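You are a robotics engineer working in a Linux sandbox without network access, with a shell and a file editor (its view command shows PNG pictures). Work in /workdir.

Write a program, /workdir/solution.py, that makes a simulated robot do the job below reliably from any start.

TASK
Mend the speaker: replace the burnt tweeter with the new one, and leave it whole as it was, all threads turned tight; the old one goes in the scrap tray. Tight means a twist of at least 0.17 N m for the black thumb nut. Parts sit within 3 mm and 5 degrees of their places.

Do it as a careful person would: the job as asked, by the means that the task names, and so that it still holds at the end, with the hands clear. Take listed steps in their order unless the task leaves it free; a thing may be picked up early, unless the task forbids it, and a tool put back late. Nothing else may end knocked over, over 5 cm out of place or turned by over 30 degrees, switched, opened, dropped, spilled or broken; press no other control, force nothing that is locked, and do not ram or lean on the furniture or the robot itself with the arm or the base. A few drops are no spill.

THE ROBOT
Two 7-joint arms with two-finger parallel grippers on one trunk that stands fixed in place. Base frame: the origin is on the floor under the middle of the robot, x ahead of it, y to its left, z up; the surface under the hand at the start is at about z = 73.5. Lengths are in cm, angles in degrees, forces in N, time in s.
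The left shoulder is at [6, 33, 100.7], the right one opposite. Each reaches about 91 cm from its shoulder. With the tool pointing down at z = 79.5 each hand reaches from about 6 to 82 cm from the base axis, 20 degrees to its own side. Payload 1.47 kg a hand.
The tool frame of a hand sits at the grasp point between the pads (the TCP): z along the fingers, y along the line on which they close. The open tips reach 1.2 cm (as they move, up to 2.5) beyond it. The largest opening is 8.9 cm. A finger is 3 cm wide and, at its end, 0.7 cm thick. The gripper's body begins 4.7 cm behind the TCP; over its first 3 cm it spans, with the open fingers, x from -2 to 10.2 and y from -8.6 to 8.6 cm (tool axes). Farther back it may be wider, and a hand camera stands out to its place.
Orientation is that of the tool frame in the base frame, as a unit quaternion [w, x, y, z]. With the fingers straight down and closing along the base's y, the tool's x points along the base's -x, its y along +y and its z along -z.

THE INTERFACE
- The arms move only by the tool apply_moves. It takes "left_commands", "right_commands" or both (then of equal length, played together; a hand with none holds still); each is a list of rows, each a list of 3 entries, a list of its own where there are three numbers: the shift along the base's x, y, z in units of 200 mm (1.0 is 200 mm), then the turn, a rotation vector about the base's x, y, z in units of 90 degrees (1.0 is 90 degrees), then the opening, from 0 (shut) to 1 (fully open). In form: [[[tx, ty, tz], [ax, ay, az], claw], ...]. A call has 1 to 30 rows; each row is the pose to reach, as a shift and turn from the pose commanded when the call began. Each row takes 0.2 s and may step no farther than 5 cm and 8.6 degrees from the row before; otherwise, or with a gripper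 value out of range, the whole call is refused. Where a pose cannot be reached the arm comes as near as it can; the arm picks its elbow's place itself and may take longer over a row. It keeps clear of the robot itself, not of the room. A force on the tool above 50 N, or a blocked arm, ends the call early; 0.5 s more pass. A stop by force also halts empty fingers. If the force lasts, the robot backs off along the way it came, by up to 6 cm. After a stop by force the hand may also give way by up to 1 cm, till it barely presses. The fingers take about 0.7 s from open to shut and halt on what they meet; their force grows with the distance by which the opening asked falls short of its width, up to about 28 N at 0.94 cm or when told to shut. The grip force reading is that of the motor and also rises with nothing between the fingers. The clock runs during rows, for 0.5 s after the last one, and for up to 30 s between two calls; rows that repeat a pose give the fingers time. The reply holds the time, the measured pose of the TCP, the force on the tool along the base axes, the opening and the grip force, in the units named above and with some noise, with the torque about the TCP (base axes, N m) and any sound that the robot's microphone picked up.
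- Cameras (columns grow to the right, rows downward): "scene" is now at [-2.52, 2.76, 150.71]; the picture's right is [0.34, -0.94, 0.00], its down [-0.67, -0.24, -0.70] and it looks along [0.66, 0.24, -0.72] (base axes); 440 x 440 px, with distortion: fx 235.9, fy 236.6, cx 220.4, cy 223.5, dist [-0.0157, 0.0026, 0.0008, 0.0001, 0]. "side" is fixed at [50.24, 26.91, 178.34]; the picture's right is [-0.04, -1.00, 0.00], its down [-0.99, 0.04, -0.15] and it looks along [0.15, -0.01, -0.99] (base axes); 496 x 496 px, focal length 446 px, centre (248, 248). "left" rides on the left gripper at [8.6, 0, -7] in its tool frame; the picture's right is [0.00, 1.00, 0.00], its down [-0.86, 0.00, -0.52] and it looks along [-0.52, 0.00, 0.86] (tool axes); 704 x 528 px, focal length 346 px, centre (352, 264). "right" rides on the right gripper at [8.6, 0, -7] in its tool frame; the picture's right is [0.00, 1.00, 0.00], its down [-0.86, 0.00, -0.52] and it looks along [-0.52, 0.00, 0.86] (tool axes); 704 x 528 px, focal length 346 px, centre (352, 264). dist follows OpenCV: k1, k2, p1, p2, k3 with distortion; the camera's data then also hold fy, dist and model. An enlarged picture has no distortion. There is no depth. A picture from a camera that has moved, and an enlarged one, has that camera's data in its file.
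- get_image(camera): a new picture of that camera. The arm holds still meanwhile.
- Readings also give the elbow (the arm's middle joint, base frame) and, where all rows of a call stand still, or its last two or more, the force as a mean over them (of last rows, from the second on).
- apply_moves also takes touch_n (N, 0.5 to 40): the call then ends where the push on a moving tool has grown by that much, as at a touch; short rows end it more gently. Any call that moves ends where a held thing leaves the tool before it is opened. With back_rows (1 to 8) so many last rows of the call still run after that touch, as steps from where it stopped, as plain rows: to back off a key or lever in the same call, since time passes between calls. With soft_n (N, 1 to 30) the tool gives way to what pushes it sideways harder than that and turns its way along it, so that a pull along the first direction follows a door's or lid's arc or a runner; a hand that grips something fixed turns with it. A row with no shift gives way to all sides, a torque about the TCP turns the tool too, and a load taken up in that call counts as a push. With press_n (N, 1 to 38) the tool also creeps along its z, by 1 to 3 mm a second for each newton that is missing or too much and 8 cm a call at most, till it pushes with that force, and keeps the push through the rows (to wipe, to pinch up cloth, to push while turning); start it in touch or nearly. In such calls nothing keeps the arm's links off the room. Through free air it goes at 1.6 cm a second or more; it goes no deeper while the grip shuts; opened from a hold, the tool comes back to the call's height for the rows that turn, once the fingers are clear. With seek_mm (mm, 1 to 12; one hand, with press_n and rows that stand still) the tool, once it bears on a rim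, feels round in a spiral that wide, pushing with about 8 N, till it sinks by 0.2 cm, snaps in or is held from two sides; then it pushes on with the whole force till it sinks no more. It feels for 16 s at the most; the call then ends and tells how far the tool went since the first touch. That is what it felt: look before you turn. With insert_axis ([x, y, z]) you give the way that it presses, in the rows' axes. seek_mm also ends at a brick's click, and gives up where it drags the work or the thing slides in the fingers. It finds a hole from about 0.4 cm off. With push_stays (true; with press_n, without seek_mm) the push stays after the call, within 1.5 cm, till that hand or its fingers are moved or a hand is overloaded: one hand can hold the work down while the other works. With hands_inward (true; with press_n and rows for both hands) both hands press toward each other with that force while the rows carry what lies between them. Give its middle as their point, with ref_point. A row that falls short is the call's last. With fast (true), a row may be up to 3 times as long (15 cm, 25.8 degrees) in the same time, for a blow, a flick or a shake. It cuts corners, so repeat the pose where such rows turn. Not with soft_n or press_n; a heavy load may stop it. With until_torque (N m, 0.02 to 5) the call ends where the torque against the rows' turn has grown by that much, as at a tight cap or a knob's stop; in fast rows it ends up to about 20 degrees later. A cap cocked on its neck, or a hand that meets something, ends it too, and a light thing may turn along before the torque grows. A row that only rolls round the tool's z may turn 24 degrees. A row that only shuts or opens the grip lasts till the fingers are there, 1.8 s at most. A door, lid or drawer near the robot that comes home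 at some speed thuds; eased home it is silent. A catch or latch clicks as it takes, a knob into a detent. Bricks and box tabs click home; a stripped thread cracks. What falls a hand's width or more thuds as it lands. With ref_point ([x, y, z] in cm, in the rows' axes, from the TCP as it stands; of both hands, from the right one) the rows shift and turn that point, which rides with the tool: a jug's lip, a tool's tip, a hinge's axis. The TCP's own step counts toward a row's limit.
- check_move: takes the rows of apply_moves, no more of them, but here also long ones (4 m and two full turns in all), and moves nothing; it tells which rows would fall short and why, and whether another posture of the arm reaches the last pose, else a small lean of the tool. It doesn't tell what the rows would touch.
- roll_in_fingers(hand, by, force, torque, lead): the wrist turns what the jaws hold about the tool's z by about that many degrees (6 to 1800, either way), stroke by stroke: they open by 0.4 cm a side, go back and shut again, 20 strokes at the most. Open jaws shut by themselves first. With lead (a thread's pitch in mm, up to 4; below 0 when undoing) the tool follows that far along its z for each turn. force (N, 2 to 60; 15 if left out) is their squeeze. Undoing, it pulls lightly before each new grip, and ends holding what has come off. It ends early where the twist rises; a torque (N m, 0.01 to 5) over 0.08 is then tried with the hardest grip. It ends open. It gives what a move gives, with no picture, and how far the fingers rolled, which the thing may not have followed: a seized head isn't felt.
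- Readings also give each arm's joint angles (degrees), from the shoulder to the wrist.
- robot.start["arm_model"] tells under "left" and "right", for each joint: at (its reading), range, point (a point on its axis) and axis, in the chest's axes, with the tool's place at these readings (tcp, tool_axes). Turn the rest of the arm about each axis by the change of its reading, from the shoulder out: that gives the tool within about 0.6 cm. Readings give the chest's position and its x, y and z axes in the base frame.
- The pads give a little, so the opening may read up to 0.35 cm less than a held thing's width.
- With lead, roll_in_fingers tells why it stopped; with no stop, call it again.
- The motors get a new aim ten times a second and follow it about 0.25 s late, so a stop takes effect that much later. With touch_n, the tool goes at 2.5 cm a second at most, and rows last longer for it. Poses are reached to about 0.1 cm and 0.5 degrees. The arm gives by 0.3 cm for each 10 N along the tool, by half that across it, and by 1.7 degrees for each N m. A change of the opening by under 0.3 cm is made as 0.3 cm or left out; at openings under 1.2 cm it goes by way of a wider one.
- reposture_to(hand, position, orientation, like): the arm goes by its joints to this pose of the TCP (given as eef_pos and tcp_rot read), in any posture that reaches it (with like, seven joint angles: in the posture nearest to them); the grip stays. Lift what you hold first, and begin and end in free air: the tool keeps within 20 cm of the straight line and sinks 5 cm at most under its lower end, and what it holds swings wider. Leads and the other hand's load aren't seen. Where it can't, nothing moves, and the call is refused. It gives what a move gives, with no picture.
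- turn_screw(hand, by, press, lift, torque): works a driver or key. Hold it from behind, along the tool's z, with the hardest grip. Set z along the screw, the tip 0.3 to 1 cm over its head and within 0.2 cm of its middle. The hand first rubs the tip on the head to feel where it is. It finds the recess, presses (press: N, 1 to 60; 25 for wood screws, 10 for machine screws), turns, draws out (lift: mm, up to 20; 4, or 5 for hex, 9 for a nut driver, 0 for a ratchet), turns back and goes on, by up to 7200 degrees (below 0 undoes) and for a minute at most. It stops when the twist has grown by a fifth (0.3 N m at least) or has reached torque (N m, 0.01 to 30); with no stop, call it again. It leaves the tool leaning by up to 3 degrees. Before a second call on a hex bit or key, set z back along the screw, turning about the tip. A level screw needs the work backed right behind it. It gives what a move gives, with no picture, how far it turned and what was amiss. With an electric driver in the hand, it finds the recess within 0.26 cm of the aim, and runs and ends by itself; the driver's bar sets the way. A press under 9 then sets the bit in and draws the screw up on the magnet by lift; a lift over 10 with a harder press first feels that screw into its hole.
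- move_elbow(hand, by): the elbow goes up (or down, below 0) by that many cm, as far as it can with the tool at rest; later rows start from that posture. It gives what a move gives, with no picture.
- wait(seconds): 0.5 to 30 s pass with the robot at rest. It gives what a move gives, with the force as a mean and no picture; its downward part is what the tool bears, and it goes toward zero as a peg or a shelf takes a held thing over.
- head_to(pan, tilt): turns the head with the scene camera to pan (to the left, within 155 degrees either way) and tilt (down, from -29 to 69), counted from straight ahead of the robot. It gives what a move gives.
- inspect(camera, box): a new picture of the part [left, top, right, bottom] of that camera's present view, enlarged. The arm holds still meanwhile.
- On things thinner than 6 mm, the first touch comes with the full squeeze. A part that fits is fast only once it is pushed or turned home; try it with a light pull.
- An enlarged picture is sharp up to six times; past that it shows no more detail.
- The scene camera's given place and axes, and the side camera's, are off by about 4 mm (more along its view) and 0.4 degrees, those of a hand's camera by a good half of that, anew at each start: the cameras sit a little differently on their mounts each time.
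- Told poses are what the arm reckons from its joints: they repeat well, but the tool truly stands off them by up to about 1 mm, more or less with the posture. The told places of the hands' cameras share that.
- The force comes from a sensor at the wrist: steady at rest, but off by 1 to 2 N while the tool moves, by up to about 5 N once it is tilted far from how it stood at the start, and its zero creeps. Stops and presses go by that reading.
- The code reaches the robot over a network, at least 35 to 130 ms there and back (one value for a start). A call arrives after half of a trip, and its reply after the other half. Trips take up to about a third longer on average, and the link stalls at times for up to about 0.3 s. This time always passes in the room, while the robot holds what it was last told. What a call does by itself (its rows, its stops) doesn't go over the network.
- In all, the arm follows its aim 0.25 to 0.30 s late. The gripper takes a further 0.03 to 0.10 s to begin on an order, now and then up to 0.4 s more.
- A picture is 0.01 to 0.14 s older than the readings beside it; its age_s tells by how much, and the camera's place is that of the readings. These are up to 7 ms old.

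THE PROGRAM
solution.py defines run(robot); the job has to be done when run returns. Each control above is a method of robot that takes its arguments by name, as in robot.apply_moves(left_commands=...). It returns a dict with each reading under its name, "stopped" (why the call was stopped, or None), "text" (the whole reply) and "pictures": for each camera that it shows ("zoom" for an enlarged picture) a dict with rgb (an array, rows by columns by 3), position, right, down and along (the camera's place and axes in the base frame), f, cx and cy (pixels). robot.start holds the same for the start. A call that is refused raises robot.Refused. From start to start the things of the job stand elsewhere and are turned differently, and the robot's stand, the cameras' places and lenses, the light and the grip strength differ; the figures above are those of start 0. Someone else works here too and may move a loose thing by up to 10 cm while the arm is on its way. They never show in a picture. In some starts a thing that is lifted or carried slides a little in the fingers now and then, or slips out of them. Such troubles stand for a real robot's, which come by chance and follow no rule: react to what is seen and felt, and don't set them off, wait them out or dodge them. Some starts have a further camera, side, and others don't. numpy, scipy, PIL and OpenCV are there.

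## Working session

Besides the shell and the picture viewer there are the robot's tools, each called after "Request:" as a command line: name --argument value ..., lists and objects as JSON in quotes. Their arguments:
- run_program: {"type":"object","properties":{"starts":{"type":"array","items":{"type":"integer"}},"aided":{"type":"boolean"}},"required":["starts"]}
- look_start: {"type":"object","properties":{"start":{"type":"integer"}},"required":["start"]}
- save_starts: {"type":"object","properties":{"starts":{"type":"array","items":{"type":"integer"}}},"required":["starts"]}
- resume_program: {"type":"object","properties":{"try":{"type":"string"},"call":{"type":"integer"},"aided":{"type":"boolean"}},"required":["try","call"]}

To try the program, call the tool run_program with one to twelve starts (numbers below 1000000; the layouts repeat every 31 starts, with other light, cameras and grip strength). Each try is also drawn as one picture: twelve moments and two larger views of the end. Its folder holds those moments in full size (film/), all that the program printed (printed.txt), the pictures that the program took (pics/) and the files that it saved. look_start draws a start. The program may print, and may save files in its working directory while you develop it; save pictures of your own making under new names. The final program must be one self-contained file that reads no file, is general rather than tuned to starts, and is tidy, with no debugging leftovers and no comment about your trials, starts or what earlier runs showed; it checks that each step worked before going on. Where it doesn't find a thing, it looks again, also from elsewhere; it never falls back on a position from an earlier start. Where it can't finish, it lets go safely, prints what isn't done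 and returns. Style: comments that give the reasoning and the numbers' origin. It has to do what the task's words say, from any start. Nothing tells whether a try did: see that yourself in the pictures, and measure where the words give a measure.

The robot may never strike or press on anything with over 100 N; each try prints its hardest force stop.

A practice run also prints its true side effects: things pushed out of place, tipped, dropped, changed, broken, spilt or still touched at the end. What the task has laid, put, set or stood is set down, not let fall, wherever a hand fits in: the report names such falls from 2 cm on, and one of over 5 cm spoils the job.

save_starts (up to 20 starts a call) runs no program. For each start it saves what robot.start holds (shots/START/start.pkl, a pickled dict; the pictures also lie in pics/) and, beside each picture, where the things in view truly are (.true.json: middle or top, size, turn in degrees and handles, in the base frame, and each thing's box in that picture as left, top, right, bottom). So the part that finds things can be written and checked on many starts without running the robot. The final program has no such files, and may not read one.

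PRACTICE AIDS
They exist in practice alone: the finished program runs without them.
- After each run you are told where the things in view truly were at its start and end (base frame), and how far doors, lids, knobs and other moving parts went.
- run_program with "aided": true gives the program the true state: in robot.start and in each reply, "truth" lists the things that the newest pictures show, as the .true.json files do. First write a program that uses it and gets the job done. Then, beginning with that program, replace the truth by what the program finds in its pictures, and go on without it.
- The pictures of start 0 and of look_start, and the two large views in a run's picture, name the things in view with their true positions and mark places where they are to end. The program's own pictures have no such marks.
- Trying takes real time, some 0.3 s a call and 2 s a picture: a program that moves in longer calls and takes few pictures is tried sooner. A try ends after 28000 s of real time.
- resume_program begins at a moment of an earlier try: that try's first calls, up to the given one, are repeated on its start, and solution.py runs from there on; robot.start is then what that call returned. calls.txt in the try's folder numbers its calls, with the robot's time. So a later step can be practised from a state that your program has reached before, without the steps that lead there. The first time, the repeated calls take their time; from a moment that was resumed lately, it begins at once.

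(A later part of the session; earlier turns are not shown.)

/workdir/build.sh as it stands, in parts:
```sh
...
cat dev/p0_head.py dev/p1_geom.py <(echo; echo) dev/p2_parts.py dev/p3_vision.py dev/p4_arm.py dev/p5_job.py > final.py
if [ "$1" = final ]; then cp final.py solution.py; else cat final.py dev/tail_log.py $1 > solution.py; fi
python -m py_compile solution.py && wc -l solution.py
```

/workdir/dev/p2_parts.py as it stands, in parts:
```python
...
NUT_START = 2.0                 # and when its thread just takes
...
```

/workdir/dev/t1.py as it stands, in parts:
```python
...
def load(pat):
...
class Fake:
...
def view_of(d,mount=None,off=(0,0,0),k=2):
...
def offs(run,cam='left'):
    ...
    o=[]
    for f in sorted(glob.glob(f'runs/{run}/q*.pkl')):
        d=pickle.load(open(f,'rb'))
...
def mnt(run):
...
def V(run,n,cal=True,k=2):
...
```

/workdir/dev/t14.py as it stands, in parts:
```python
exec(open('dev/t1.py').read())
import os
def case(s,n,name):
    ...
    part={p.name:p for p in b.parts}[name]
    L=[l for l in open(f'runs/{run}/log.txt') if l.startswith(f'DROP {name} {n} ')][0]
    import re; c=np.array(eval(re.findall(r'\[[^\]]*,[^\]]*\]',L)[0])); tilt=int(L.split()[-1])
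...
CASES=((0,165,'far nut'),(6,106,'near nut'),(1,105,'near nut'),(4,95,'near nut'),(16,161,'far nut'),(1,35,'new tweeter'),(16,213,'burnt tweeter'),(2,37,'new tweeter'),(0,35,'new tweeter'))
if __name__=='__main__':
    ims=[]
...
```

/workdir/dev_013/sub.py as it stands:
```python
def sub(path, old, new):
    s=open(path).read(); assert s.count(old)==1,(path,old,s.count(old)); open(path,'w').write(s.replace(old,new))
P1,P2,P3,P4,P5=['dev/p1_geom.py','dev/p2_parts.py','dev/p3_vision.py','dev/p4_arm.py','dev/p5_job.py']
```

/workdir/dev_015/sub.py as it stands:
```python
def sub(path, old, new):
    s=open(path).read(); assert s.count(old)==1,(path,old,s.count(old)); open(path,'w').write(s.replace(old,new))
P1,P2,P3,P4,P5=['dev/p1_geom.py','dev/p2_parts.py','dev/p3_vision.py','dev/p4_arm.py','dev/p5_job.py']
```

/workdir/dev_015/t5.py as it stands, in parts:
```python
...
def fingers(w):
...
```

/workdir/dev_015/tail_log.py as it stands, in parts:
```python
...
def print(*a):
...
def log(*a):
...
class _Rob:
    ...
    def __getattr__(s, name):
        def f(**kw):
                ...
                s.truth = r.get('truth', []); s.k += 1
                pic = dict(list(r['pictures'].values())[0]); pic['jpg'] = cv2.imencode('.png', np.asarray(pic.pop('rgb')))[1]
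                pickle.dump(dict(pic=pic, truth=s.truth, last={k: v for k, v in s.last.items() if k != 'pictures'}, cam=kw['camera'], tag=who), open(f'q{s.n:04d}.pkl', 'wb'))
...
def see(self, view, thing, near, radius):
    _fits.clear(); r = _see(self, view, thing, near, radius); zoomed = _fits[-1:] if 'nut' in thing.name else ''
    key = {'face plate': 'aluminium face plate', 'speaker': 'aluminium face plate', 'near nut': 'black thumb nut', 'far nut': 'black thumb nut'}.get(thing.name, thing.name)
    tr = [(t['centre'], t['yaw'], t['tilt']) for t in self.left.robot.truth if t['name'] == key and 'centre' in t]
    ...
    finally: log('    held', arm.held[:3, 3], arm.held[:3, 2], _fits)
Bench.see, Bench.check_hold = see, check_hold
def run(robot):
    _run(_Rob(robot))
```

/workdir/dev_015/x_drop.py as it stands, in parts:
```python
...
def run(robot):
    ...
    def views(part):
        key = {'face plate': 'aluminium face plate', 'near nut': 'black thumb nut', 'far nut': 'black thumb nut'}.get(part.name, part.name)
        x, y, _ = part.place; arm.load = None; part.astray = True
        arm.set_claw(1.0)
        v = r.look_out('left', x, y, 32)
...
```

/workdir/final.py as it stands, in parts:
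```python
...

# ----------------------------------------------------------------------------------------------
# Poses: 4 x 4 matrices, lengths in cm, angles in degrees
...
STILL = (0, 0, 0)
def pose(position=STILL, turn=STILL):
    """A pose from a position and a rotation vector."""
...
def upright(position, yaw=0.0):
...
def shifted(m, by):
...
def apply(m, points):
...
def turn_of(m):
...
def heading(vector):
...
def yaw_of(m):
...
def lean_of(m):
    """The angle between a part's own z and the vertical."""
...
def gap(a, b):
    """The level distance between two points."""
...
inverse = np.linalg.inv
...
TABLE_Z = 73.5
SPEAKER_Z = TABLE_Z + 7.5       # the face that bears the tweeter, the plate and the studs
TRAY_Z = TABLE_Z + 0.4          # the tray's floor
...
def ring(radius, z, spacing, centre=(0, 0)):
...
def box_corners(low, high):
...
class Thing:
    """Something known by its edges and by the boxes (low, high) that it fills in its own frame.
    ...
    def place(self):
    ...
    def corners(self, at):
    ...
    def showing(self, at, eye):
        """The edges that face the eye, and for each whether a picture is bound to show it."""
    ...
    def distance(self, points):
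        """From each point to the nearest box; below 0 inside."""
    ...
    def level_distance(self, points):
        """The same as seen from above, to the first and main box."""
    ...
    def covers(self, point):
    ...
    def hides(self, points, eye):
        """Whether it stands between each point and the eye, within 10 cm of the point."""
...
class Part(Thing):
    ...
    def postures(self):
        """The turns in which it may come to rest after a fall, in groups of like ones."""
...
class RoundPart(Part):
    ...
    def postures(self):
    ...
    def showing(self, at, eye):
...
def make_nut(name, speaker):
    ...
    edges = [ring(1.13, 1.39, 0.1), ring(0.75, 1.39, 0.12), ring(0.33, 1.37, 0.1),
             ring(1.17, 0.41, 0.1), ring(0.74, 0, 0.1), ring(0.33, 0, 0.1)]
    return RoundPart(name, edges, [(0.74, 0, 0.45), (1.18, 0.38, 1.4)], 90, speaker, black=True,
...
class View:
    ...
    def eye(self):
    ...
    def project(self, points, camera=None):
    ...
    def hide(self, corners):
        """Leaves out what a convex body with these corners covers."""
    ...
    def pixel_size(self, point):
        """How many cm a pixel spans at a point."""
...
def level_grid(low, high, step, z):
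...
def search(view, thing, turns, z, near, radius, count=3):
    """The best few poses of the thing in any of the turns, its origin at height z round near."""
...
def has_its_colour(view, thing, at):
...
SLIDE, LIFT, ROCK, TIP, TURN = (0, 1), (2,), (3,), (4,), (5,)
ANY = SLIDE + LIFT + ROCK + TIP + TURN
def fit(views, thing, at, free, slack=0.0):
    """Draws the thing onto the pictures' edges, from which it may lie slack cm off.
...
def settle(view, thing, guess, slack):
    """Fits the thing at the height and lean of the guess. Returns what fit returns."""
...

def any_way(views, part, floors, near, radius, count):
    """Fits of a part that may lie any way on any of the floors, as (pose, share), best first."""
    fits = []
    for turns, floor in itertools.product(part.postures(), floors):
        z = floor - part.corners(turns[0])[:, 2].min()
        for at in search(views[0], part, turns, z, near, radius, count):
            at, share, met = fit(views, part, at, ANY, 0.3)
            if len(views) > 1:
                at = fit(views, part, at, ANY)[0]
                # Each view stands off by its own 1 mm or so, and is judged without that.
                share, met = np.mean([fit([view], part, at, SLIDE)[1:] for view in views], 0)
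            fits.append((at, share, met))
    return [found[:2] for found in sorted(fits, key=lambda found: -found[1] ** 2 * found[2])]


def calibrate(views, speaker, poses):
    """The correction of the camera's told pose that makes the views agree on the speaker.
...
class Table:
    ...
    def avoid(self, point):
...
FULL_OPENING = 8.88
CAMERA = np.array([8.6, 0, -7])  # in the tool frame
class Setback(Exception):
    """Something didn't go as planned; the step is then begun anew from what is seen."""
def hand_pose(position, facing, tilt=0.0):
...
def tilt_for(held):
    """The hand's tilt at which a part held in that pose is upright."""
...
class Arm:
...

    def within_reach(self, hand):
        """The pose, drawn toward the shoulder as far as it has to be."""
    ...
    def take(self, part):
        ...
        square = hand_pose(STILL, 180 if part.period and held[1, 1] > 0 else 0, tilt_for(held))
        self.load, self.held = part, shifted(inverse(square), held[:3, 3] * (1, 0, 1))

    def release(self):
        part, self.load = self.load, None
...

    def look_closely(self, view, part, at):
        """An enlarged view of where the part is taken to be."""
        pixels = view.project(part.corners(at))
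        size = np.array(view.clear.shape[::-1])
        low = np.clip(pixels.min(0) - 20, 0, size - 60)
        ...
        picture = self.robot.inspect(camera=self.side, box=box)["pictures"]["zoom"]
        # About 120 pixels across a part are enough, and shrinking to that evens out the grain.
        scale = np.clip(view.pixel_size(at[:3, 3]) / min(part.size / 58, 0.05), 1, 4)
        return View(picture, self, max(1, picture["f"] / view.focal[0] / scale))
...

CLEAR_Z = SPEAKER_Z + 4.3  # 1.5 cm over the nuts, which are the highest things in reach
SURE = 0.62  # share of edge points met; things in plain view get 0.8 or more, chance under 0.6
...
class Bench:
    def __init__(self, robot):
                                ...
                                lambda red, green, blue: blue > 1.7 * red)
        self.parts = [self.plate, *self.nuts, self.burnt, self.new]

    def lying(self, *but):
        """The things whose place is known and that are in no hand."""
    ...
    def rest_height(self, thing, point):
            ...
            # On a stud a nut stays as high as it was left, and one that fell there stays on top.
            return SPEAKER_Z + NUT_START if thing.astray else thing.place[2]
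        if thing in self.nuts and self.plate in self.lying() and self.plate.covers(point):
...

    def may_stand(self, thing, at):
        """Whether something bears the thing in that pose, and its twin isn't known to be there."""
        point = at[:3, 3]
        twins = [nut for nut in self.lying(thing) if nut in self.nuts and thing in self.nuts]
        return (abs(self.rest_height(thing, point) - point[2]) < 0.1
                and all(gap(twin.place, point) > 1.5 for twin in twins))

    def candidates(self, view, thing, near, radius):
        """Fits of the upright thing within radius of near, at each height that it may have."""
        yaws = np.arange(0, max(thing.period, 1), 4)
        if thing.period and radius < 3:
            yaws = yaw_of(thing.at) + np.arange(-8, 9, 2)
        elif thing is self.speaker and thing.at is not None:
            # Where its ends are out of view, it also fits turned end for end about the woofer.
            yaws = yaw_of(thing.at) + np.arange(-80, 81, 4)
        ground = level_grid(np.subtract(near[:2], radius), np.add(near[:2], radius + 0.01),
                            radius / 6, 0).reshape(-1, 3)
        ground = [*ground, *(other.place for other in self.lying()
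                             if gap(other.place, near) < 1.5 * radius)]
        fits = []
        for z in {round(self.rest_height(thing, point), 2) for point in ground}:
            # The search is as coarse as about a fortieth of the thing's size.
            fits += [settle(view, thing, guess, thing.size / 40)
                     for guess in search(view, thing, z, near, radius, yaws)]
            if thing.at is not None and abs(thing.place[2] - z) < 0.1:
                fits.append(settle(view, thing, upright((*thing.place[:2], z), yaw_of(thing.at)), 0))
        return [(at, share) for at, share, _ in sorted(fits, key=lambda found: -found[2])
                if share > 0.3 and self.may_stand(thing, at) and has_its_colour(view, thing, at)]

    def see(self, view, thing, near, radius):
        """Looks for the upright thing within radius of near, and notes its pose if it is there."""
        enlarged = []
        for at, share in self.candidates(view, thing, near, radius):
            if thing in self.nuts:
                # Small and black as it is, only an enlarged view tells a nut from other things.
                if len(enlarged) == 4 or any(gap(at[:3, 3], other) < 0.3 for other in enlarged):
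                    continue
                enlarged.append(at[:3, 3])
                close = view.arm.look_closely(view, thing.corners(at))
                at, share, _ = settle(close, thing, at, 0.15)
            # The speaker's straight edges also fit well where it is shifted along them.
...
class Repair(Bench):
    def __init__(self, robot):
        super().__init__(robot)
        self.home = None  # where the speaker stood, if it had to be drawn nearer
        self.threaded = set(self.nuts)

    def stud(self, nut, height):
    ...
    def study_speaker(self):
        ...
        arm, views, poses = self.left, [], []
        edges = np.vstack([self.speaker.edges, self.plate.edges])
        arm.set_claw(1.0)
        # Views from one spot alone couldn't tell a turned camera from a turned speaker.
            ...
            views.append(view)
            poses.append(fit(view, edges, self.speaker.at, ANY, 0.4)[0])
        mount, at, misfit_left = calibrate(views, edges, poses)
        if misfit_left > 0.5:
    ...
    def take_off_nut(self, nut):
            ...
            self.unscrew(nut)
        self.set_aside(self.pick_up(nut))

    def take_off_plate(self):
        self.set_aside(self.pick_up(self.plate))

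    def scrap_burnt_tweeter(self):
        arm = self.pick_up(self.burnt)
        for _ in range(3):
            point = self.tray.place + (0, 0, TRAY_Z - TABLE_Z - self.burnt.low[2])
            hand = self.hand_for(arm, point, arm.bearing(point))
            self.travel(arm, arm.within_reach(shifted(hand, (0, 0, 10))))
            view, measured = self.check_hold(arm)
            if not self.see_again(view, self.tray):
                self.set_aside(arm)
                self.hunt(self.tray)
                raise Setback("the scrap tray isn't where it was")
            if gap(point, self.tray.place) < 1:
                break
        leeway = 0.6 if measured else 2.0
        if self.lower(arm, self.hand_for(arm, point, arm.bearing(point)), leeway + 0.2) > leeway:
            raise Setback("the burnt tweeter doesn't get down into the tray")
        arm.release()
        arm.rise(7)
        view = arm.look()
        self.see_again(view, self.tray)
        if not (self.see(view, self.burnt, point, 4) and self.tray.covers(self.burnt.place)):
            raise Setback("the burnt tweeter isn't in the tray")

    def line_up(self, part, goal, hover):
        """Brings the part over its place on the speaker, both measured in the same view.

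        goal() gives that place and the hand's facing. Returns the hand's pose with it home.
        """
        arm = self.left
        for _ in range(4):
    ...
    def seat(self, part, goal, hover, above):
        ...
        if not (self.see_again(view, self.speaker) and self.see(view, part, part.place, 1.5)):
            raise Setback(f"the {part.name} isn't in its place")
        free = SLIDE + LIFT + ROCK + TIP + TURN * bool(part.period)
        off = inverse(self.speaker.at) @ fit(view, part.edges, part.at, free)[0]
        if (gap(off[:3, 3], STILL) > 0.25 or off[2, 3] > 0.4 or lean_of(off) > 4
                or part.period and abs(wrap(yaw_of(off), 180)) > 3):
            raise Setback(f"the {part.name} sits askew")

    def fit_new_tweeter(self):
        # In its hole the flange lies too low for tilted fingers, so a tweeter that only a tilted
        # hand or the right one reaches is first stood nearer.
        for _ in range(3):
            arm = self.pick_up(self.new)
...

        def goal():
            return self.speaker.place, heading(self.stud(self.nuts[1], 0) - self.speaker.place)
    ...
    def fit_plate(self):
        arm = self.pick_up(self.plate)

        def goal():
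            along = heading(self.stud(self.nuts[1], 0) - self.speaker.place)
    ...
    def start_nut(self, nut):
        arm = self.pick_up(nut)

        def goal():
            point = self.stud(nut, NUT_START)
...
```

View /workdir/pics/a.png

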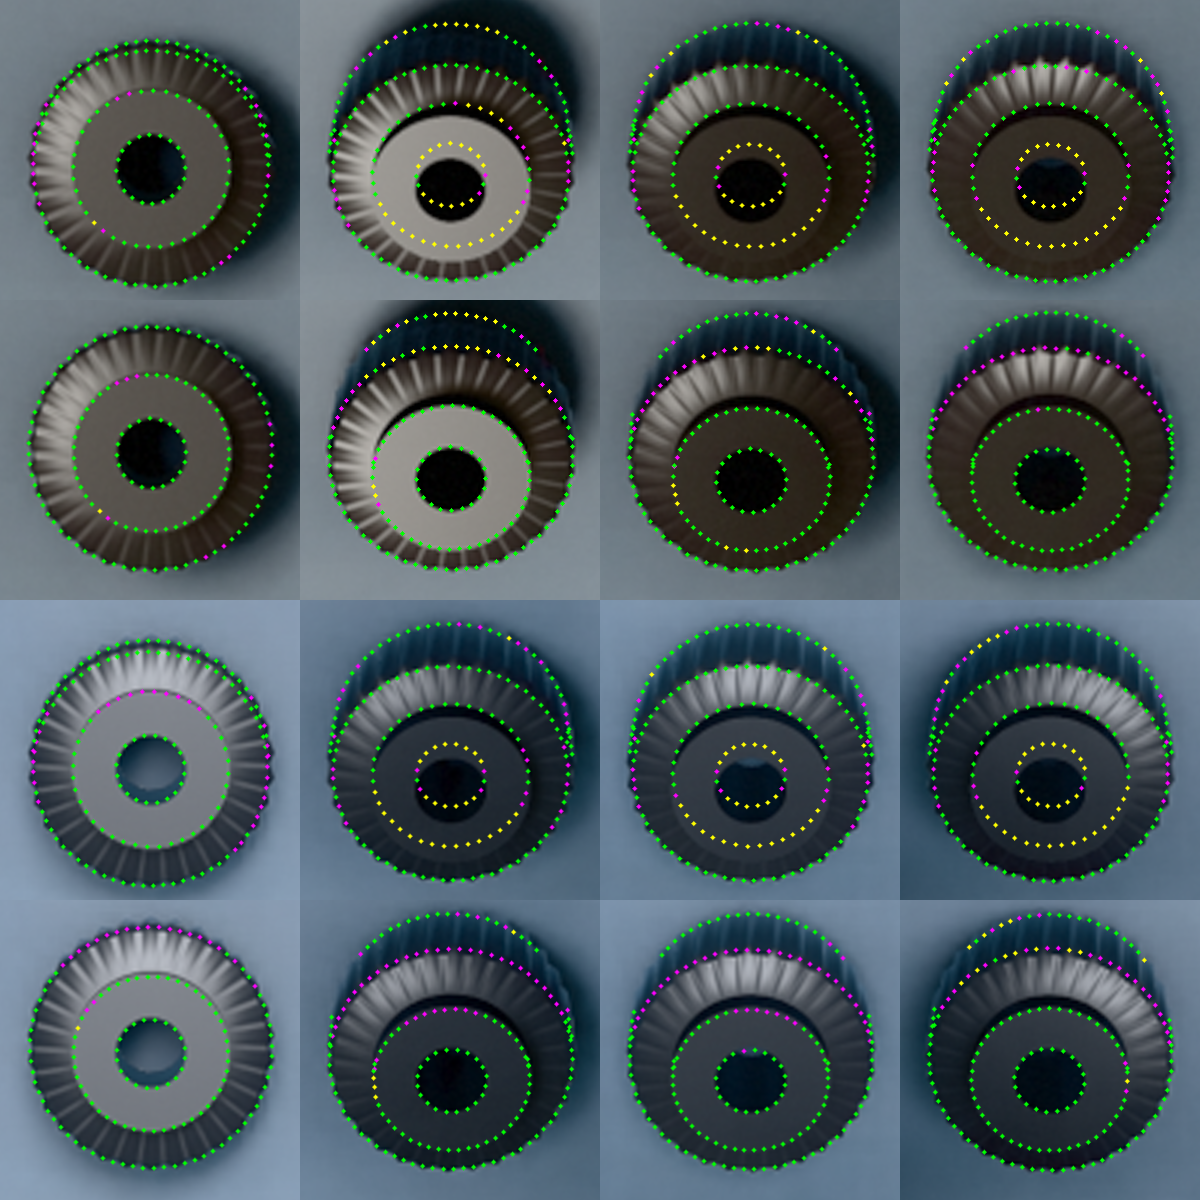

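```bash
cd /workdir && python - <<'E'
exec(open('dev/sub.py').read())
s=open(P3).read(); a=s.index('def any_way'); b=s.index('def calibrate')
s=s[:a]+'''def any_way(views, part, floors, near, radius, count):
    """Fits of a part that may lie any way on any of the floors, as (pose, share), best first."""
    fits = []
    for turns, floor in itertools.product(part.postures(), floors):
        z = floor - part.corners(turns[0])[:, 2].min()
        for at in search(views[0], part, turns, z, near, radius, count):
            at = fit(views, part, fit(views, part, at, ANY, 0.3)[0], ANY)[0]
            # Each view stands off by its own 1 mm or so, and is judged without that.
            share, met = np.mean([fit([view], part, at, SLIDE)[1:] for view in views], 0)
            # Postures with like silhouettes differ in the inner edges, so here all of them count.
            sought = np.mean([len(part.showing(at, view.eye)[0]) for view in views])
            fits.append((met ** 2 / max(sought, 70), at, share))
    return [found[1:] for found in sorted(fits, key=lambda found: -found[0])]


'''+s[b:]
open(P3,'w').write(s)
sub(P2,'ring(1.17, 0.41, 0.1)','ring(1.16, 0.4, 0.1)')
sub(P4,'''    def look_closely(self, view, part, at):
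        """An enlarged view of where the part is taken to be."""
        pixels = view.project(part.corners(at))
''','''    def look_closely(self, view, part, at, margin=0.0):
        """An enlarged view of where the part is taken to be, and of margin cm round that."""
        pixels = view.project(apply(at, box_corners(part.low - margin, part.high + margin)))
''')
sub(P4,'''        # About 120 pixels across a part are enough, and shrinking to that evens out the grain.
        scale = np.clip(view.pixel_size(at[:3, 3]) / min(part.size / 58, 0.05), 1, 4)''',
'''        # 80 pixels across a part are enough, and shrinking to that evens out grain and knurls.
        scale = np.clip(view.pixel_size(at[:3, 3]) / min(part.size / 40, 0.05), 1, 4)''')
sub(P4,'''        self.load, self.held = part, shifted(inverse(square), held[:3, 3] * (1, 0, 1))
''','''        self.load, self.held = part, shifted(inverse(square), held[:3, 3] * (1, 0, 1))
        part.astray = False
''')

s=open(P5).read(); a=s.index('    def may_stand'); b=s.index('# ------',a)
s=s[:a]+'''    def may_stand(self, thing, at):
        """Whether the thing is upright and borne in that pose, where its twin isn't known to be."""
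        point = at[:3, 3]
        twins = [nut for nut in self.lying(thing) if nut in self.nuts and thing in self.nuts]
        return (lean_of(at) < 1 and abs(self.rest_height(thing, point) - point[2]) < 0.1
                and all(gap(twin.place, point) > 1.5 for twin in twins))

    def candidates(self, view, thing, near, radius):
        """Fits of the upright thing within radius of near, at each height that it may have."""
        yaws = np.arange(0, max(thing.period, 1), 4)
        if thing.period and radius < 3:
            yaws = yaw_of(thing.at) + np.arange(-8, 9, 2)
        elif thing is self.speaker and thing.at is not None:
            # Where its ends are out of view, it also fits turned end for end about the woofer.
            yaws = yaw_of(thing.at) + np.arange(-80, 81, 4)
        turns = [upright(STILL, yaw) for yaw in yaws]
        ground = level_grid(np.subtract(near[:2], radius), np.add(near[:2], radius + 0.01),
                            radius / 6, 0).reshape(-1, 3)
        ground = [*ground, *(other.place for other in self.lying()
                             if gap(other.place, near) < 1.5 * radius)]
        fits = []
        for z in {round(self.rest_height(thing, point), 2) for point in ground}:
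            # The search is as coarse as about a fortieth of the thing's size.
            fits += [settle(view, thing, guess, thing.size / 40)
                     for guess in search(view, thing, turns, z, near, radius)]
            if thing.at is not None and abs(thing.place[2] - z) < 0.1:
                fits.append(settle(view, thing, upright((*thing.place[:2], z), yaw_of(thing.at)), 0))
        return [(at, share) for at, share, _ in sorted(fits, key=lambda found: -found[2])
                if share > 0.3 and self.may_stand(thing, at) and has_its_colour(view, thing, at)]

    def see(self, view, thing, near, radius):
        """Looks for the upright thing within radius of near, and notes its pose if it is there."""
        enlarged = []
        for at, share in self.candidates(view, thing, near, radius):
            if thing in self.nuts:
                # Small and black as it is, only an enlarged view tells a nut from other things.
                if len(enlarged) == 4 or any(gap(at[:3, 3], other) < 0.3 for other in enlarged):
                    continue
                enlarged.append(at[:3, 3])
                at, share, _ = settle(view.arm.look_closely(view, thing, at), thing, at, 0.15)
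            # The speaker's straight edges also fit well where it is shifted along them.
            if share > (0.72 if thing is self.speaker else SURE):
                self.note(thing, at)
                return True
        return False

    def note(self, thing, at):
        if thing.at is not None and thing.period == 180:
            # Of its two like ends, take each to be the one that was there before.
            at = at @ upright(STILL, 180 * (at[:3, 0] @ thing.at[:3, 0] < 0))
        if thing is self.speaker and thing.at is not None:
            for part in self.lying(thing):
                if self.is_on_speaker(part):
                    part.at = at @ inverse(thing.at) @ part.at
        thing.at, thing.astray = at, False

    def see_again(self, view, thing):
        """Looks where the thing was, then as far round it as someone may have moved it."""
        return any(self.see(view, thing, thing.place, radius) for radius in (1.5, 13))

    def look_out(self, side, x, y, height):
        arm = self.left if side == "left" else self.right
        self.make_way_for(arm)
        arm.unfold(arm.vantage((x, y, TABLE_Z), height))
        return arm.look()

    def may_lie(self, part, at):
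        """Whether a fallen part in that pose is near the ground, and isn't some other part."""
        ground = SPEAKER_Z if self.speaker.covers(at[:3, 3]) else TABLE_Z
        return (-2.5 < part.corners(at)[:, 2].min() - ground < 3.5
                and all(gap(other.place, at[:3, 3]) > 0.8 or other is self.plate
                        for other in self.lying(part) if other in self.parts))

    def measure(self, part, first, guess):
        """Looks at a fallen part from all round, and notes how it lies. False if it isn't there."""
        arm, views, point = self.left, [first], guess[:3, 3]
        for twist in (-90, -30, 30, 90):
            above = (*point[:2], max(point[2] + 8, CLEAR_Z + 2.5))
            hand = arm.within_reach(hand_pose(above, arm.bearing(point) + twist))
            if not self.speaker.hides(point[None] + (0, 0, 0.5), apply(hand, CAMERA)).any():
                self.travel(arm, hand)
                views.append(arm.look_closely(arm.look(), part, guess, 0.7))
        floors = part.corners(guess)[:, 2].min() + np.arange(-1.6, 1.7, 0.8)
        for at, share in any_way(views, part, floors, point, 1.5, 1)[:1]:
            if len(views) > 2 and share > 0.55:
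                if not part.period:  # its own y is made level, for the fingers to close along
                    at = upright(at[:3, 3], heading(at[:3, 2])) @ pose(turn=(0, lean_of(at), 0))
                standing = upright((*at[:2, 3], self.rest_height(part, at[:3, 3])), yaw_of(at))
                stands = lean_of(at) < 5 and abs(standing[2, 3] - at[2, 3]) < 0.25
                self.note(part, standing if stands else at)
                return True
        return False

    def find_fallen(self, part):
        """Searches patch by patch for a part that may lie any way, the nearest patches first."""
        floors = [TABLE_Z + 0.2, TABLE_Z + 2.2, SPEAKER_Z, SPEAKER_Z + 1.6]
        for aside in sorted(itertools.product((0, -10, 10), repeat=2), key=np.linalg.norm):
            x, y = part.place[:2] + aside
            view, tried = self.look_out("left", x, y, 32), []
            self.see_again(view, self.speaker)
            close = self.left.look_closely(view, part, upright((x, y, TABLE_Z + 4)), 6)
            for at, share in any_way([close], part, floors, (x, y), 6.5, 3):
                if (share > 0.5 and len(tried) < 2 and self.may_lie(part, at)
                        and all(gap(at[:3, 3], other) > part.size for other in tried)):
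                    if self.measure(part, close, at):
                        return True
                    tried.append(at[:3, 3])
        return False

    def hunt(self, thing):
        """Looks for a thing that isn't where it was, first round there, then all over the table."""
        if thing.astray and self.find_fallen(thing):
            return
        lookouts = list(LOOKOUTS)
        if thing.at is not None:
            x, y, _ = thing.place
            side = "left" if y > -10 else "right"
            lookouts = [(side, x, y + aside, 32) for aside in (0, 10, -10)] + lookouts
        for side, x, y, height in lookouts:
            view = self.look_out(side, x, y, height)
            if thing is not self.speaker:
                self.see_again(view, self.speaker)
            if self.see(view, thing, (x, y), 0.8 * height):
                return
        thing.astray = thing in self.parts and thing.at is not None  # it may have toppled
        raise Setback(f"the {thing.name} is nowhere to be seen")

    def make_way_for(self, arm):
        """Draws the other arm back to its own side."""
        other = self.right if arm is self.left else self.left
        if gap(other.aim[:3, 3], other.folded[:3, 3]) > 3:
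            other.unfold(other.folded)

    def travel(self, arm, target):
        """Goes up, across and down, so that the hand and its load pass over everything."""
        self.make_way_for(arm)
        if arm.aim[2, 3] > SPEAKER_Z + 20:  # from a lookout, or from being folded
            above = hand_pose((*target[:2, 3], SPEAKER_Z + 16), arm.bearing(target[:3, 3]))
            arm.unfold(arm.within_reach(above))
        for end in (arm.aim, target):
            lack = CLEAR_Z - arm.lowest(end)
            if lack > 0.3 and gap(arm.aim[:3, 3], target[:3, 3]) > 1:
                arm.move(arm.within_reach(shifted(end, (0, 0, lack))), 3.0)
        arm.move(target, 3.0 if arm.load else 4.5)

    def crowding(self, hand, part):
        """Grows as the opened hand comes within 2 cm of other things; 100 or more if it touches."""
        points = apply(hand, hand_points(part.claw * FULL_OPENING))
        gaps = [thing.distance(points).min() for thing in self.lying(part)]
        gaps = np.array([*gaps, points[:, 2].min() - TABLE_Z])
        return (np.maximum(2 - gaps, 0) ** 2).sum() + 100 * (gaps < 0.1).sum()

    def grips(self, part):
        """The hand's poses that close across the part, each with what speaks against it."""
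        middle = apply(part.at, (0, 0, part.grip - PAD_MIDDLE))
        for turn, tilt in itertools.product(range(0, 360, part.period or 15), range(-20, 41, 10)):
            across = part.at[:3, :3] @ upright(STILL, turn)[:3, 1]
            slope = np.degrees(np.arcsin(np.clip(across[2], -1, 1)))
            if abs(slope) > 35:
                continue
            hand = upright(middle, heading(across) - 90) @ pose(turn=(slope, 0, 0))
            hand = hand @ hand_pose(STILL, 0, tilt)
            # Best is a hold in which the part is upright when the hand is, so that it needs no other.
            upright_at = tilt_for(inverse(hand) @ part.at)
            cost = abs(upright_at) / 4 + 2 * (abs(upright_at) > 8) + abs(slope) / 10
            cost += abs(upright_at - np.clip(upright_at, *TILTS)) / 2
            for aside, deeper in itertools.product((0, -0.7, 0.7), (0, -0.4, 0.4)):
                # Off the pads' middle the hold is weaker, but the finger tips may have more room.
                yield (cost + 8 * (bool(aside) + bool(deeper)),
                       hand @ pose((aside, 0, deeper - PAD_MIDDLE)))

    def choose_grip(self, part, former=None):
        """The arm and the hand's pose with the most room, and with no more tilt than reach asks."""
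        options = []
        for (cost, hand), arm in itertools.product(self.grips(part), (self.left, self.right)):
            twist = abs(arm.twist(hand))
            if twist <= 100 and arm.reaches(shifted(hand, (0, 0, 2))):
                if former is not None:  # a look is the more exact, the less the hand moves after it
                    cost += np.linalg.norm(turn_of(hand @ inverse(former))) / 30
                options.append((cost + twist / 100 + 6 * (arm is self.right), arm, hand))
        least, best = 100 + min((option[0] for option in options), default=0), None
        for cost, arm, hand in sorted(options, key=lambda option: option[0]):
            if cost < least and (cost := cost + self.crowding(hand, part)) < least:
                least, best = cost, (arm, hand)
        if best is None:
            raise Setback(f"no hand gets at the {part.name}")
        return best

    def approach(self, part):
        """Brings open fingers over the part, looking twice on the way, as it may be moved."""
        for _ in range(5):
            if part.astray:
                self.hunt(part)
            arm, grip = self.choose_grip(part)
            arm.set_claw(part.claw)
            if not self.may_stand(part, part.at):
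                # As it lies oddly it was just measured, and will be again if the grip fails.
                part.astray = True
                self.travel(arm, arm.within_reach(grip @ pose((0, 0, -6))))
                return arm, grip
            for back in (10, 3.5):
                self.travel(arm, arm.within_reach(grip @ pose((0, 0, -back))))
                view, before = arm.look(), part.place
                things = [self.speaker, part] if self.is_on_speaker(part) else [part]
                missing = next((thing for thing in things if not self.see_again(view, thing)), None)
                if missing:
                    self.hunt(missing)
                if missing or gap(before, part.place) > 1.5:
                    break
                chosen, grip = self.choose_grip(part, grip)
                if chosen is not arm:
                    break
            else:
                return arm, grip
        raise Setback(f"the {part.name} doesn't stay where it is seen")

    def close_on(self, arm, part, grip):
        arm.move(arm.within_reach(grip @ pose((0, 0, -3))))
        if not arm.follow(grip, 0.5, touch_n=6):
            raise Setback(f"the fingers met something on the way to the {part.name}")
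        arm.set_claw(0.0)
        if not -0.45 < arm["width"] - part.width < 0.25:
            arm.set_claw(part.claw)
            raise Setback(f"the fingers didn't close on the {part.name}")

    def pick_up(self, part):
        """Returns the arm that then holds the part, lifted clear of what it stood on or in."""
        for arm in (self.left, self.right):
            if arm.load is part:
                return arm
        arm, grip = self.approach(part)
        self.close_on(arm, part, grip)
        arm.take(part)
        # It leaves a hole or the studs along its own axis, even where it has jammed there askew.
        way = part.at[:3, 2] if lean_of(part.at) < 40 else np.array([0, 0, 1])
        if not arm.follow(shifted(arm.aim, 2.6 * way), 0.5, touch_n=12):
            arm.follow(grip, 0.5)
            arm.release()
            part.astray = True
            raise Setback(f"the {part.name} doesn't come free")
        return arm

    def fetch(self, part):
        """Gets the part into the left hand, so held that it is upright when the hand is.

        One that lies askew, or that only a tilted hand or the right one reaches, is first stood
        nearer. From upside down that takes two turns.
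        """
        for _ in range(5):
            arm = self.pick_up(part)
            if arm is self.left and abs(tilt_for(arm.held)) < 8:
                return arm
            self.set_aside(arm)
        raise Setback(f"the {part.name} can't be brought upright into the left hand")

    def check_hold(self, arm):
        """Measures how the part sits in the fingers.

        Returns a view of what lies round it, and whether the part could be made out.
        """
        part, view = arm.load, arm.look()
        expected = arm.pose @ arm.held
        close = arm.look_closely(view, part, expected) if part in self.nuts else view
        # Between two flat pads a part can slide, and tip about the line on which they close.
        best, most = None, 0
        for tip, sink in itertools.product((0, 12, -12, 25, -25), (0, 0.4, 0.8, 1.2)):
            start = shifted(expected @ pose(turn=(0, tip, 0)), (0, 0, -sink))
            point = start[:3, 3]
            found = search(close, part, [shifted(start, -point)], point[2], point, 1.5, 1)
            for guess in [start, *found]:
                at, share, met = fit([close], part, guess, SLIDE + LIFT + TURN + TIP, 0.2)
                if share > SURE and met > most:
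                    best, most, sure = at, met, share > 0.75
            if best is not None and sure:
                break
        if best is not None:
            if np.radians(lean_of(inverse(expected) @ best)) * part.size < 0.06:
                # So little at the rim is the picture's noise rather than a tipping.
                level = shifted(expected, best[:3, 3] - expected[:3, 3])
                best = fit([close], part, level, SLIDE + LIFT + TURN)[0]
            part.at, arm.held = best, inverse(arm.pose) @ best
        view.hide(part.corners(part.at))
        return view, best is not None

    def hand_for(self, arm, point, facing):
        """The hand's pose that has the held part upright at the point."""
        hand = inverse(arm.held)
        return upright(point, facing - yaw_of(hand)) @ hand

    def hand_on(self, arm, ground, tilt=0.0):
        """The hand's pose that sets the held part on a point of the ground.

        The part is as nearly upright as the hand's TILTS allow, but for the tilt asked.
        """
        hand = hand_pose(STILL, arm.bearing(ground), np.clip(tilt_for(arm.held) + tilt, *TILTS))
        return shifted(hand, ground - (*(hand @ arm.held)[:2, 3], arm.lowest(hand)))

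    def lower(self, arm, hand, leeway):
        """Lowers the part till it bears, slowly from leeway over the pose on.

        Returns how high it stays.
        """
        arm.move(shifted(hand, (0, 0, max(leeway, arm.aim[2, 3] - hand[2, 3]))), 2.0)
        if (arm.follow(shifted(hand, (0, 0, leeway)), 0.5, touch_n=6)
                and arm.follow(shifted(hand, (0, 0, -leeway)), 0.15, touch_n=4)):
            raise Setback(f"nothing bears the {arm.load.name}")
        return arm.pose[2, 3] - hand[2, 3]

    def set_down(self, arm, hand, measured):
        """Lowers the part, lets go and draws back. False, with it held, if it bears too early."""
        part, lean = arm.load, lean_of(hand @ arm.held)
        leeway = 0.6 if measured and lean < 3 else 2.0
        if self.lower(arm, hand, leeway + 0.2) > leeway:
            return False
        arm.release()
        part.at, part.astray = upright((hand @ arm.held)[:3, 3], yaw_of(part.at)), lean > 3
        arm.rise(7 if self.tray.covers(part.place) else 5)
        return True

    def free_spot(self, arm):
        """The nearest bare place for the arm's load that the left hand gets at."""
        part = arm.load
        size = np.hypot(*part.high[:2]) if part.period else part.high[0]
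        room = self.table.room() - size
        for thing in self.lying(part):
            room = np.minimum(room, thing.level_distance(self.table.grid) - size)
        points, room = self.table.grid[room > 1], room[room > 1]
        from_left = np.linalg.norm(points[:, :2] - self.left.shoulder[:2], axis=1)
        cost = (np.linalg.norm(points[:, :2] - part.place[:2], axis=1)
                + 8 * np.maximum(4.5 - room, 0) + 6 * np.maximum(from_left - 66, 0))
        for point in points[np.argsort(cost)]:
            hand = self.hand_on(arm, point)
            if (arm.reaches(shifted(hand, (0, 0, 11)))
                    and self.crowding(shifted(hand, (0, 0, 0.3)), part) < 3.5):
                return point
        raise Setback(f"there is no bare place for the {part.name}")

    def set_aside(self, arm):
        """Stands the held part on the table, after seeing that nothing was moved to that place."""
        part = arm.load
        for _ in range(4):
            point = self.free_spot(arm)
            self.travel(arm, shifted(self.hand_on(arm, point), (0, 0, 9)))
            view, measured = self.check_hold(arm)
            for thing in self.lying():
                if thing.level_distance(point) < 10 + part.size and not self.is_on_speaker(thing):
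                    self.see_again(view, thing)
            if min(thing.level_distance(point) for thing in self.lying()) > part.size:
                break
        if not self.set_down(arm, self.hand_on(arm, point), measured):
            self.table.avoid(point)
            raise Setback(f"something lies where the {part.name} was to go")
        if part.astray or not self.see(arm.look(), part, point, 2.5):
            part.astray = True
            self.hunt(part)


'''+s[b:]
open(P5,'w').write(s)
sub(P5,'''CLEAR_Z = SPEAKER_Z + 4.3''','''PAD_MIDDLE = 2.05  # the middle of the pads' hold lies so far beyond the TCP
TILTS = (-20, 60)  # within these, the gripper's body and the wrist stay higher than the finger tips
CLEAR_Z = SPEAKER_Z + 4.3''')
sub(P4,'''    def within_reach(self''','''    def lowest(self, hand):
        """The height of the lowest point of the hand and its load in that pose."""
        points = hand_points(self["width"])
        if self.load:
            points = np.vstack([points, self.load.corners(self.held)])
        return apply(hand, points)[:, 2].min()

    def within_reach(self''')
sub(P5,'''        edges = np.vstack([self.speaker.edges, self.plate.edges])
''','''        whole = Thing("", [self.speaker.edges, self.plate.edges], self.speaker.boxes, 360)
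''')
sub(P5,'''fit(view, edges, self.speaker.at, ANY, 0.4)[0])
        mount, at, misfit_left = calibrate(views, edges, poses)''','''fit([view], whole, self.speaker.at, ANY, 0.4)[0])
        mount, at, misfit_left = calibrate(views, whole, poses)''')
s=open(P5).read(); a=s.index('    def scrap_burnt'); b=s.index('    def line_up')
s=s[:a]+'''    def scrap_burnt_tweeter(self):
        arm = self.fetch(self.burnt)

        def into_tray():
            floor = np.array([*self.tray.place[:2], TRAY_Z])
            hands = [self.hand_on(arm, floor, tilt) for tilt in (0, 10, 20, 30, 40)]
            return next((hand for hand in hands if arm.reaches(shifted(hand, (0, 0, 5)))), hands[-1])

        for _ in range(3):
            before = self.tray.place
            self.travel(arm, arm.within_reach(shifted(into_tray(), (0, 0, 10))))
            view, measured = self.check_hold(arm)
            if not self.see_again(view, self.tray):
                self.set_aside(arm)
                self.hunt(self.tray)
                raise Setback("the scrap tray isn't where it was")
            if gap(before, self.tray.place) < 1:
                break
        if not self.set_down(arm, into_tray(), measured):
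            raise Setback("the burnt tweeter doesn't get down into the tray")
        view = arm.look()
        self.see_again(view, self.tray)
        if not self.see(view, self.burnt, self.burnt.place, 4):
            self.burnt.astray = True
            self.hunt(self.burnt)
        if self.tray.level_distance(self.burnt.place) > -1.5 or self.burnt.place[2] > TRAY_Z + 2.8:
            raise Setback("the burnt tweeter isn't in the tray")

'''+s[b:]
a=s.index('    def fit_new_tweeter'); b=s.index('        def goal():',a)
s=s[:a]+'''    def fit_new_tweeter(self):
        self.fetch(self.new)

'''+s[b:]
open(P5,'w').write(s)
sub(P5,'''        arm = self.pick_up(self.plate)

        def goal''','''        arm = self.fetch(self.plate)

        def goal''')
sub(P5,'''        arm = self.pick_up(nut)

        def goal''','''        arm = self.fetch(nut)

        def goal''')
sub(P5,'''        free = SLIDE + LIFT + ROCK + TIP + TURN * bool(part.period)
        off = inverse(self.speaker.at) @ fit(view, part.edges, part.at, free)[0]
''','''        off = inverse(self.speaker.at) @ fit([view], part, part.at, ANY)[0]
''')
sub(P5,'''            raise Setback(f"the {part.name} isn't in its place")''','''            part.astray = True
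            raise Setback(f"the {part.name} isn't in its place")''')
sub(P5,'''            raise Setback(f"the {part.name} sits askew")''','''            part.astray = True
            raise Setback(f"the {part.name} sits askew")''')
E
grep -n "self.lower" dev/p5_job.py; ./build.sh; awk 'length>100' final.py
```

```text
363:        if self.lower(arm, hand, leeway + 0.2) > leeway:
615:        if self.lower(arm, hand, above) > 0.4:
658:        if self.lower(arm, hand, 0.7) > 0.45:
1618 solution.py
"""Mends the speaker: takes off the nuts and the face plate, swaps the tweeters, puts it together."""
        self.drums, self.side_lean, self.screen, self.black = np.array(drums), side_lean, screen, black
                fits.append(settle(view, thing, upright((*thing.place[:2], z), yaw_of(thing.at)), 0))
            # Best is a hold in which the part is upright when the hand is, so that it needs no other.
        for twist, along, height in ((0, -11, 13), (-90, -4, 12), (0, 3, 15), (90, 0, 12), (0, 0, 8)):
        return self.left.play([((0, 0, lead * turn), (0, 0, turn), claw) for turn in turns], **options)
            return next((hand for hand in hands if arm.reaches(shifted(hand, (0, 0, 5)))), hands[-1])
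        """Puts the held part home, and sees that it is well within the task's 3 mm and 5 degrees."""
```

```bash
cd /workdir && python - <<'E'
exec(open('dev/sub.py').read())
sub(P5,'''        self.parts = [self.plate, *self.nuts, self.burnt, self.new]
''','''        self.parts = [self.plate, *self.nuts, self.burnt, self.new]
        self.threaded = set(self.nuts)
''')
sub(P5,'''        self.home = None  # where the speaker stood, if it had to be drawn nearer
        self.threaded = set(self.nuts)
''','''        self.home = None  # where the speaker stood, if it had to be drawn nearer
''')
sub(P5,"return SPEAKER_Z + NUT_START if thing.astray else thing.place[2]","return thing.place[2] if thing in self.threaded else SPEAKER_Z + NUT_START")
sub(P5,'''    def may_stand(self, thing, at):
        """Whether the thing is upright and borne in that pose, where its twin isn't known to be."""
        point = at[:3, 3]
        twins = [nut for nut in self.lying(thing) if nut in self.nuts and thing in self.nuts]
        return (lean_of(at) < 1 and abs(self.rest_height(thing, point) - point[2]) < 0.1
                and all(gap(twin.place, point) > 1.5 for twin in twins))
''','''    def is_twin(self, thing, at):
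        """Whether what looks like the thing in that pose is the other one of its shape."""
        return any(thing in pair and other in pair and gap(other.place, at[:3, 3]) < 1.5
                   for pair in (self.nuts, (self.burnt, self.new)) for other in self.lying(thing))

    def may_stand(self, thing, at):
        """Whether the thing is upright in that pose, and something level bears it."""
        return (lean_of(at) < 1 and abs(self.rest_height(thing, at[:3, 3]) - at[2, 3]) < 0.1
                and not self.is_twin(thing, at))

    def may_lie(self, part, at):
        """Whether a fallen part in that pose is near enough to the ground."""
        ground = SPEAKER_Z if self.speaker.covers(at[:3, 3]) else TABLE_Z
        return -2.5 < part.corners(at)[:, 2].min() - ground < 3.5 and not self.is_twin(part, at)
''')
s=open(P5).read(); a=s.index('''    def may_lie(self, part, at):
        """Whether a fallen part in that pose is near the ground, and'''); b=s.index('    def measure')
open(P5,'w').write(s[:a]+s[b:])
sub(P5,"len(tried) < 2","len(tried) < 3")
sub(P5,"        thing.astray = thing in self.parts and thing.at is not None  # it may have toppled\n",
"""        if thing.at is not None and thing in self.parts and thing not in self.threaded:
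            thing.astray = True  # it may have toppled
""")
sub(P5,"self.set_aside(self.pick_up(nut))","self.set_aside(self.fetch(nut))")
sub(P5,"self.set_aside(self.pick_up(self.plate))","self.set_aside(self.fetch(self.plate))")
sub(P5,'''    def scrap_burnt_tweeter(self):
        arm = self.fetch(self.burnt)

        def into_tray():
            floor = np.array([*self.tray.place[:2], TRAY_Z])
            hands = [self.hand_on(arm, floor, tilt) for tilt in (0, 10, 20, 30, 40)]
            return next((hand for hand in hands if arm.reaches(shifted(hand, (0, 0, 5)))), hands[-1])

''','''    def is_scrapped(self):
        place = self.burnt.place
        return self.tray.level_distance(place) < -1.5 and place[2] < TRAY_Z + 2.8

    def scrap_burnt_tweeter(self):
        def into_tray():
            for tilt in range(0, 41, 10):  # a tilted hand reaches farther
                hand = self.hand_on(arm, np.array([*self.tray.place[:2], TRAY_Z]), tilt)
                if arm.reaches(shifted(hand, (0, 0, 5))):
                    return hand
            raise Setback("the scrap tray is out of reach")

        try:
            arm = self.fetch(self.burnt)
        except Setback:
            if self.is_scrapped() and not self.left.load:
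                return self.back_off()  # it fell into the tray, to where no hand gets at it
            raise
''')
sub(P5,"        if self.tray.level_distance(self.burnt.place) > -1.5 or self.burnt.place[2] > TRAY_Z + 2.8:\n","        if not self.is_scrapped():\n")
sub('dev/tail_log.py','''Bench.see, Bench.check_hold = see, check_hold
''','''Bench.see, Bench.check_hold = see, check_hold
_any, _measure = any_way, Bench.measure
def any_way(views, part, *a):
    r = _any(views, part, *a); log('    any_way', len(views), [(np.round(at[:3, 3], 1).tolist(), round(lean_of(at)), round(float(s), 2)) for at, s in r[:4]]); return r
def measure(self, part, *a):
    r = _measure(self, part, *a); key = {'face plate': 'aluminium face plate', 'near nut': 'black thumb nut', 'far nut': 'black thumb nut'}.get(part.name, part.name)
    log('    measure', part.name, r, part.place, round(lean_of(part.at), 1), 'TRUE', [(t['centre'], t['yaw'], t['tilt']) for t in self.left.robot.truth if t['name'] == key and 'centre' in t]); return r
Bench.measure = measure
''')
E
./build.sh; cat > dev/t20.py <<'E'
exec(open('dev/t1.py').read())
import re,os
from multiprocessing import Pool
def one(run):
    out=[]; fs=[int(f[-8:-4]) for f in sorted(glob.glob(f'runs/{run}/q*.pkl'))]
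    lines=open(f'runs/{run}/log.txt').read().split('\n')
    for i,l in enumerate(lines):
        m=re.match(r'(\d+) inspect (\S+)',l)
        if not m: continue
        n=int(m[1]); base=max(k for k in fs if k<n and load(f'{run}/q{k:04d}')['pic']['f']<400) if False else None
        k=n
        while load(f'{run}/q{k:04d}')['pic']['f']>400: k=fs[fs.index(k)-1]
        d0,v0=V(run,k); d,_=V(run,n); b=Bench(Fake(d['last'])); b.speaker.at=upright((0,0,-100)); nut=b.nuts[0]
        class R:
            def get_image(s,**kw): return {'pictures':{'left':d0['pic']}}
            def inspect(s,**kw): return {'pictures':{'zoom':d['pic']}}
        arm=b.left; arm.robot=R(); arm.mount=mnt(run); arm.offsets=[offs(run)]*50
        tr=[np.array(t['centre']) for t in d0['truth'] if t['name']=='black thumb nut' and 'centre' in t]
        if 'check_hold' in m[2].split('<')[1]:
            nut.at=upright(apply(arm.pose,(0,0,2.75))); arm.take(nut); sh=[]
            global fit; f0=fit
            def fit(*a): r=f0(*a); sh.append(round(float(r[1]),2)); return r
            _,ok=b.check_hold(arm); fit=f0
            c=apply(nut.at,(0,0,.7)); e=min((c-t for t in tr),key=np.linalg.norm) if tr else np.zeros(3)*np.nan
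            out.append(('held',n,ok,max(sh),len(sh),round(lean_of(arm.held),1),np.round(e,2)))
        else:
            z=view_of(d,mnt(run),offs(run),1); cen=np.array(z.clear.shape[::-1])/2
            t=[t for t in tr if np.linalg.norm(z.project(t)-cen)*z.pixel_size(t)<0.8]
            if t:
                at=upright(t[0]-(0,0,0.7)); a,s,_=settle(arm.look_closely(v0,nut,at),nut,at,0.15); out.append(('true',n,round(float(s),2),round(gap(a[:3,3],t[0]),2),round(t[0][2],1)))
            else:
                best=0
                for h in (73.5,81,82.4):
                    ray=z.camera[:3,:3]@np.r_[(cen-z.centre)/z.focal,1]; p=z.eye+ray*(h+1-z.eye[2])/ray[2]; c=arm.look_closely(v0,nut,upright((*p[:2],h)))
                    for g in search(c,nut,[np.eye(4)],h,p,0.8,2): best=max(best,settle(c,nut,g,0.15)[1])
                out.append(('false',n,round(float(best),2)))
    return run,out
if __name__=='__main__':
    with Pool(2) as p:
        for run,out in p.imap(one,[r[5:] for r in sorted(glob.glob('runs/'+sys.argv[1]))]):
            print(run,'true',sorted(o[2] for o in out if o[0]=='true')[:7],'maxerr',max([o[3] for o in out if o[0]=='true'],default=0),'false',sorted([o[2] for o in out if o[0]=='false'])[-4:])
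            print('    held',[(o[3],o[4],o[5],float(np.round(np.hypot(*o[6][:2]),2))) for o in out if o[0]=='held'],flush=True)
E
time OMP_NUM_THREADS=1 python dev/t20.py '015_start*'
```

```text
1637 solution.py
015_start1 true [0.73, 0.73, 0.73, 0.74, 0.74, 0.75, 0.75] maxerr 0.16 false [0.79, 0.79, 0.8]
    held [(0.88, 3, 180.0, 0.06), (0.76, 3, 180.0, 0.1), (0.89, 3, 179.9, 0.08), (0.84, 3, 179.9, 0.07), (0.8, 3, 180.0, 0.04)]
015_start10 true [0.69, 0.7, 0.71, 0.71, 0.72, 0.72, 0.72] maxerr 0.13 false [0.74, 0.75, 0.77, 0.78]
    held [(0.87, 3, 179.9, 0.12), (0.74, 41, 179.9, 0.03), (0.85, 3, 179.7, 0.09), (0.85, 3, 180.0, 0.04)]
015_start11 true [0.73, 0.74, 0.74, 0.75, 0.79, 0.81, 0.82] maxerr 0.09 false [0.29]
    held [(0.85, 3, 179.9, 0.11), (0.78, 3, 179.9, 0.08), (0.82, 3, 180.0, 0.05), (0.84, 3, 179.7, 0.05)]
015_start19 true [0.73, 0.76, 0.78, 0.78, 0.79, 0.81, 0.82] maxerr 0.14 false []
    held [(0.78, 3, 179.9, 0.05), (0.76, 11, 179.5, 0.16), (0.82, 3, 179.8, 0.12)]
015_start22 true [0.27, 0.72, 0.74, 0.76, 0.79, 0.8, 0.8] maxerr 0.08 false []
    held [(0.76, 3, 179.8, 0.07), (0.87, 3, 179.6, 0.11), (0.85, 3, 179.9, 0.08), (0.79, 3, 180.0, 0.11)]
015_start3 true [0.73, 0.74, 0.75, 0.76, 0.76, 0.77, 0.77] maxerr 0.19 false []
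    held [(0.85, 3, 179.8, 0.12), (0.77, 3, 180.0, 0.15), (0.75, 3, 179.7, 0.16), (0.82, 3, 179.8, 0.13)]
015_start30 true [0.72, 0.73, 0.75, 0.76, 0.77, 0.78, 0.79] maxerr 0.09 false []
    held [(0.79, 3, 179.9, 0.06), (0.76, 3, 179.9, 0.02), (0.84, 3, 179.6, 0.06), (0.83, 3, 179.9, 0.11)]
015_start4 true [0.67, 0.68, 0.68, 0.7, 0.7, 0.71, 0.71] maxerr 0.09 false [0.36, 0.72, 0.74, 0.74]
    held [(0.9, 3, 179.9, 0.06), (0.79, 3, 180.0, 0.04), (0.88, 3, 179.9, 0.07)]
015_start5 true [0.72, 0.74, 0.75, 0.75, 0.76, 0.77, 0.77] maxerr 0.09 false []
    held [(0.81, 3, 179.8, 0.06), (0.81, 3, 179.9, 0.06), (0.76, 3, 179.9, 0.07), (0.8, 3, 179.9, 0.03)]
015_start6 true [0.71, 0.72, 0.73, 0.73, 0.73, 0.74, 0.74] maxerr 0.09 false [0.76]
    held [(0.74, 41, 179.9, 0.04), (0.83, 3, 179.9, 0.03), (0.86, 3, 179.6, 0.08), (0.82, 3, 179.9, 0.05)]
015_start7 true [0.74, 0.77, 0.77, 0.78, 0.78, 0.78, 0.78] maxerr 0.18 false []
    held [(0.86, 3, 180.0, 0.09), (0.83, 3, 179.9, 0.12), (0.82, 3, 179.6, 0.09), (0.78, 41, 180.0, 0.11)]
015_start9 true [0.67, 0.73, 0.77, 0.79, 0.79, 0.8, 0.81] maxerr 0.16 false []
    held [(0.81, 3, 179.8, 0.07), (0.77, 3, 179.9, 0.06), (0.8, 3, 179.7, 0.2), (0.77, 3, 179.8, 0.12)]
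real	0m37.603s
user	1m7.632s
sys	0m2.285s
```

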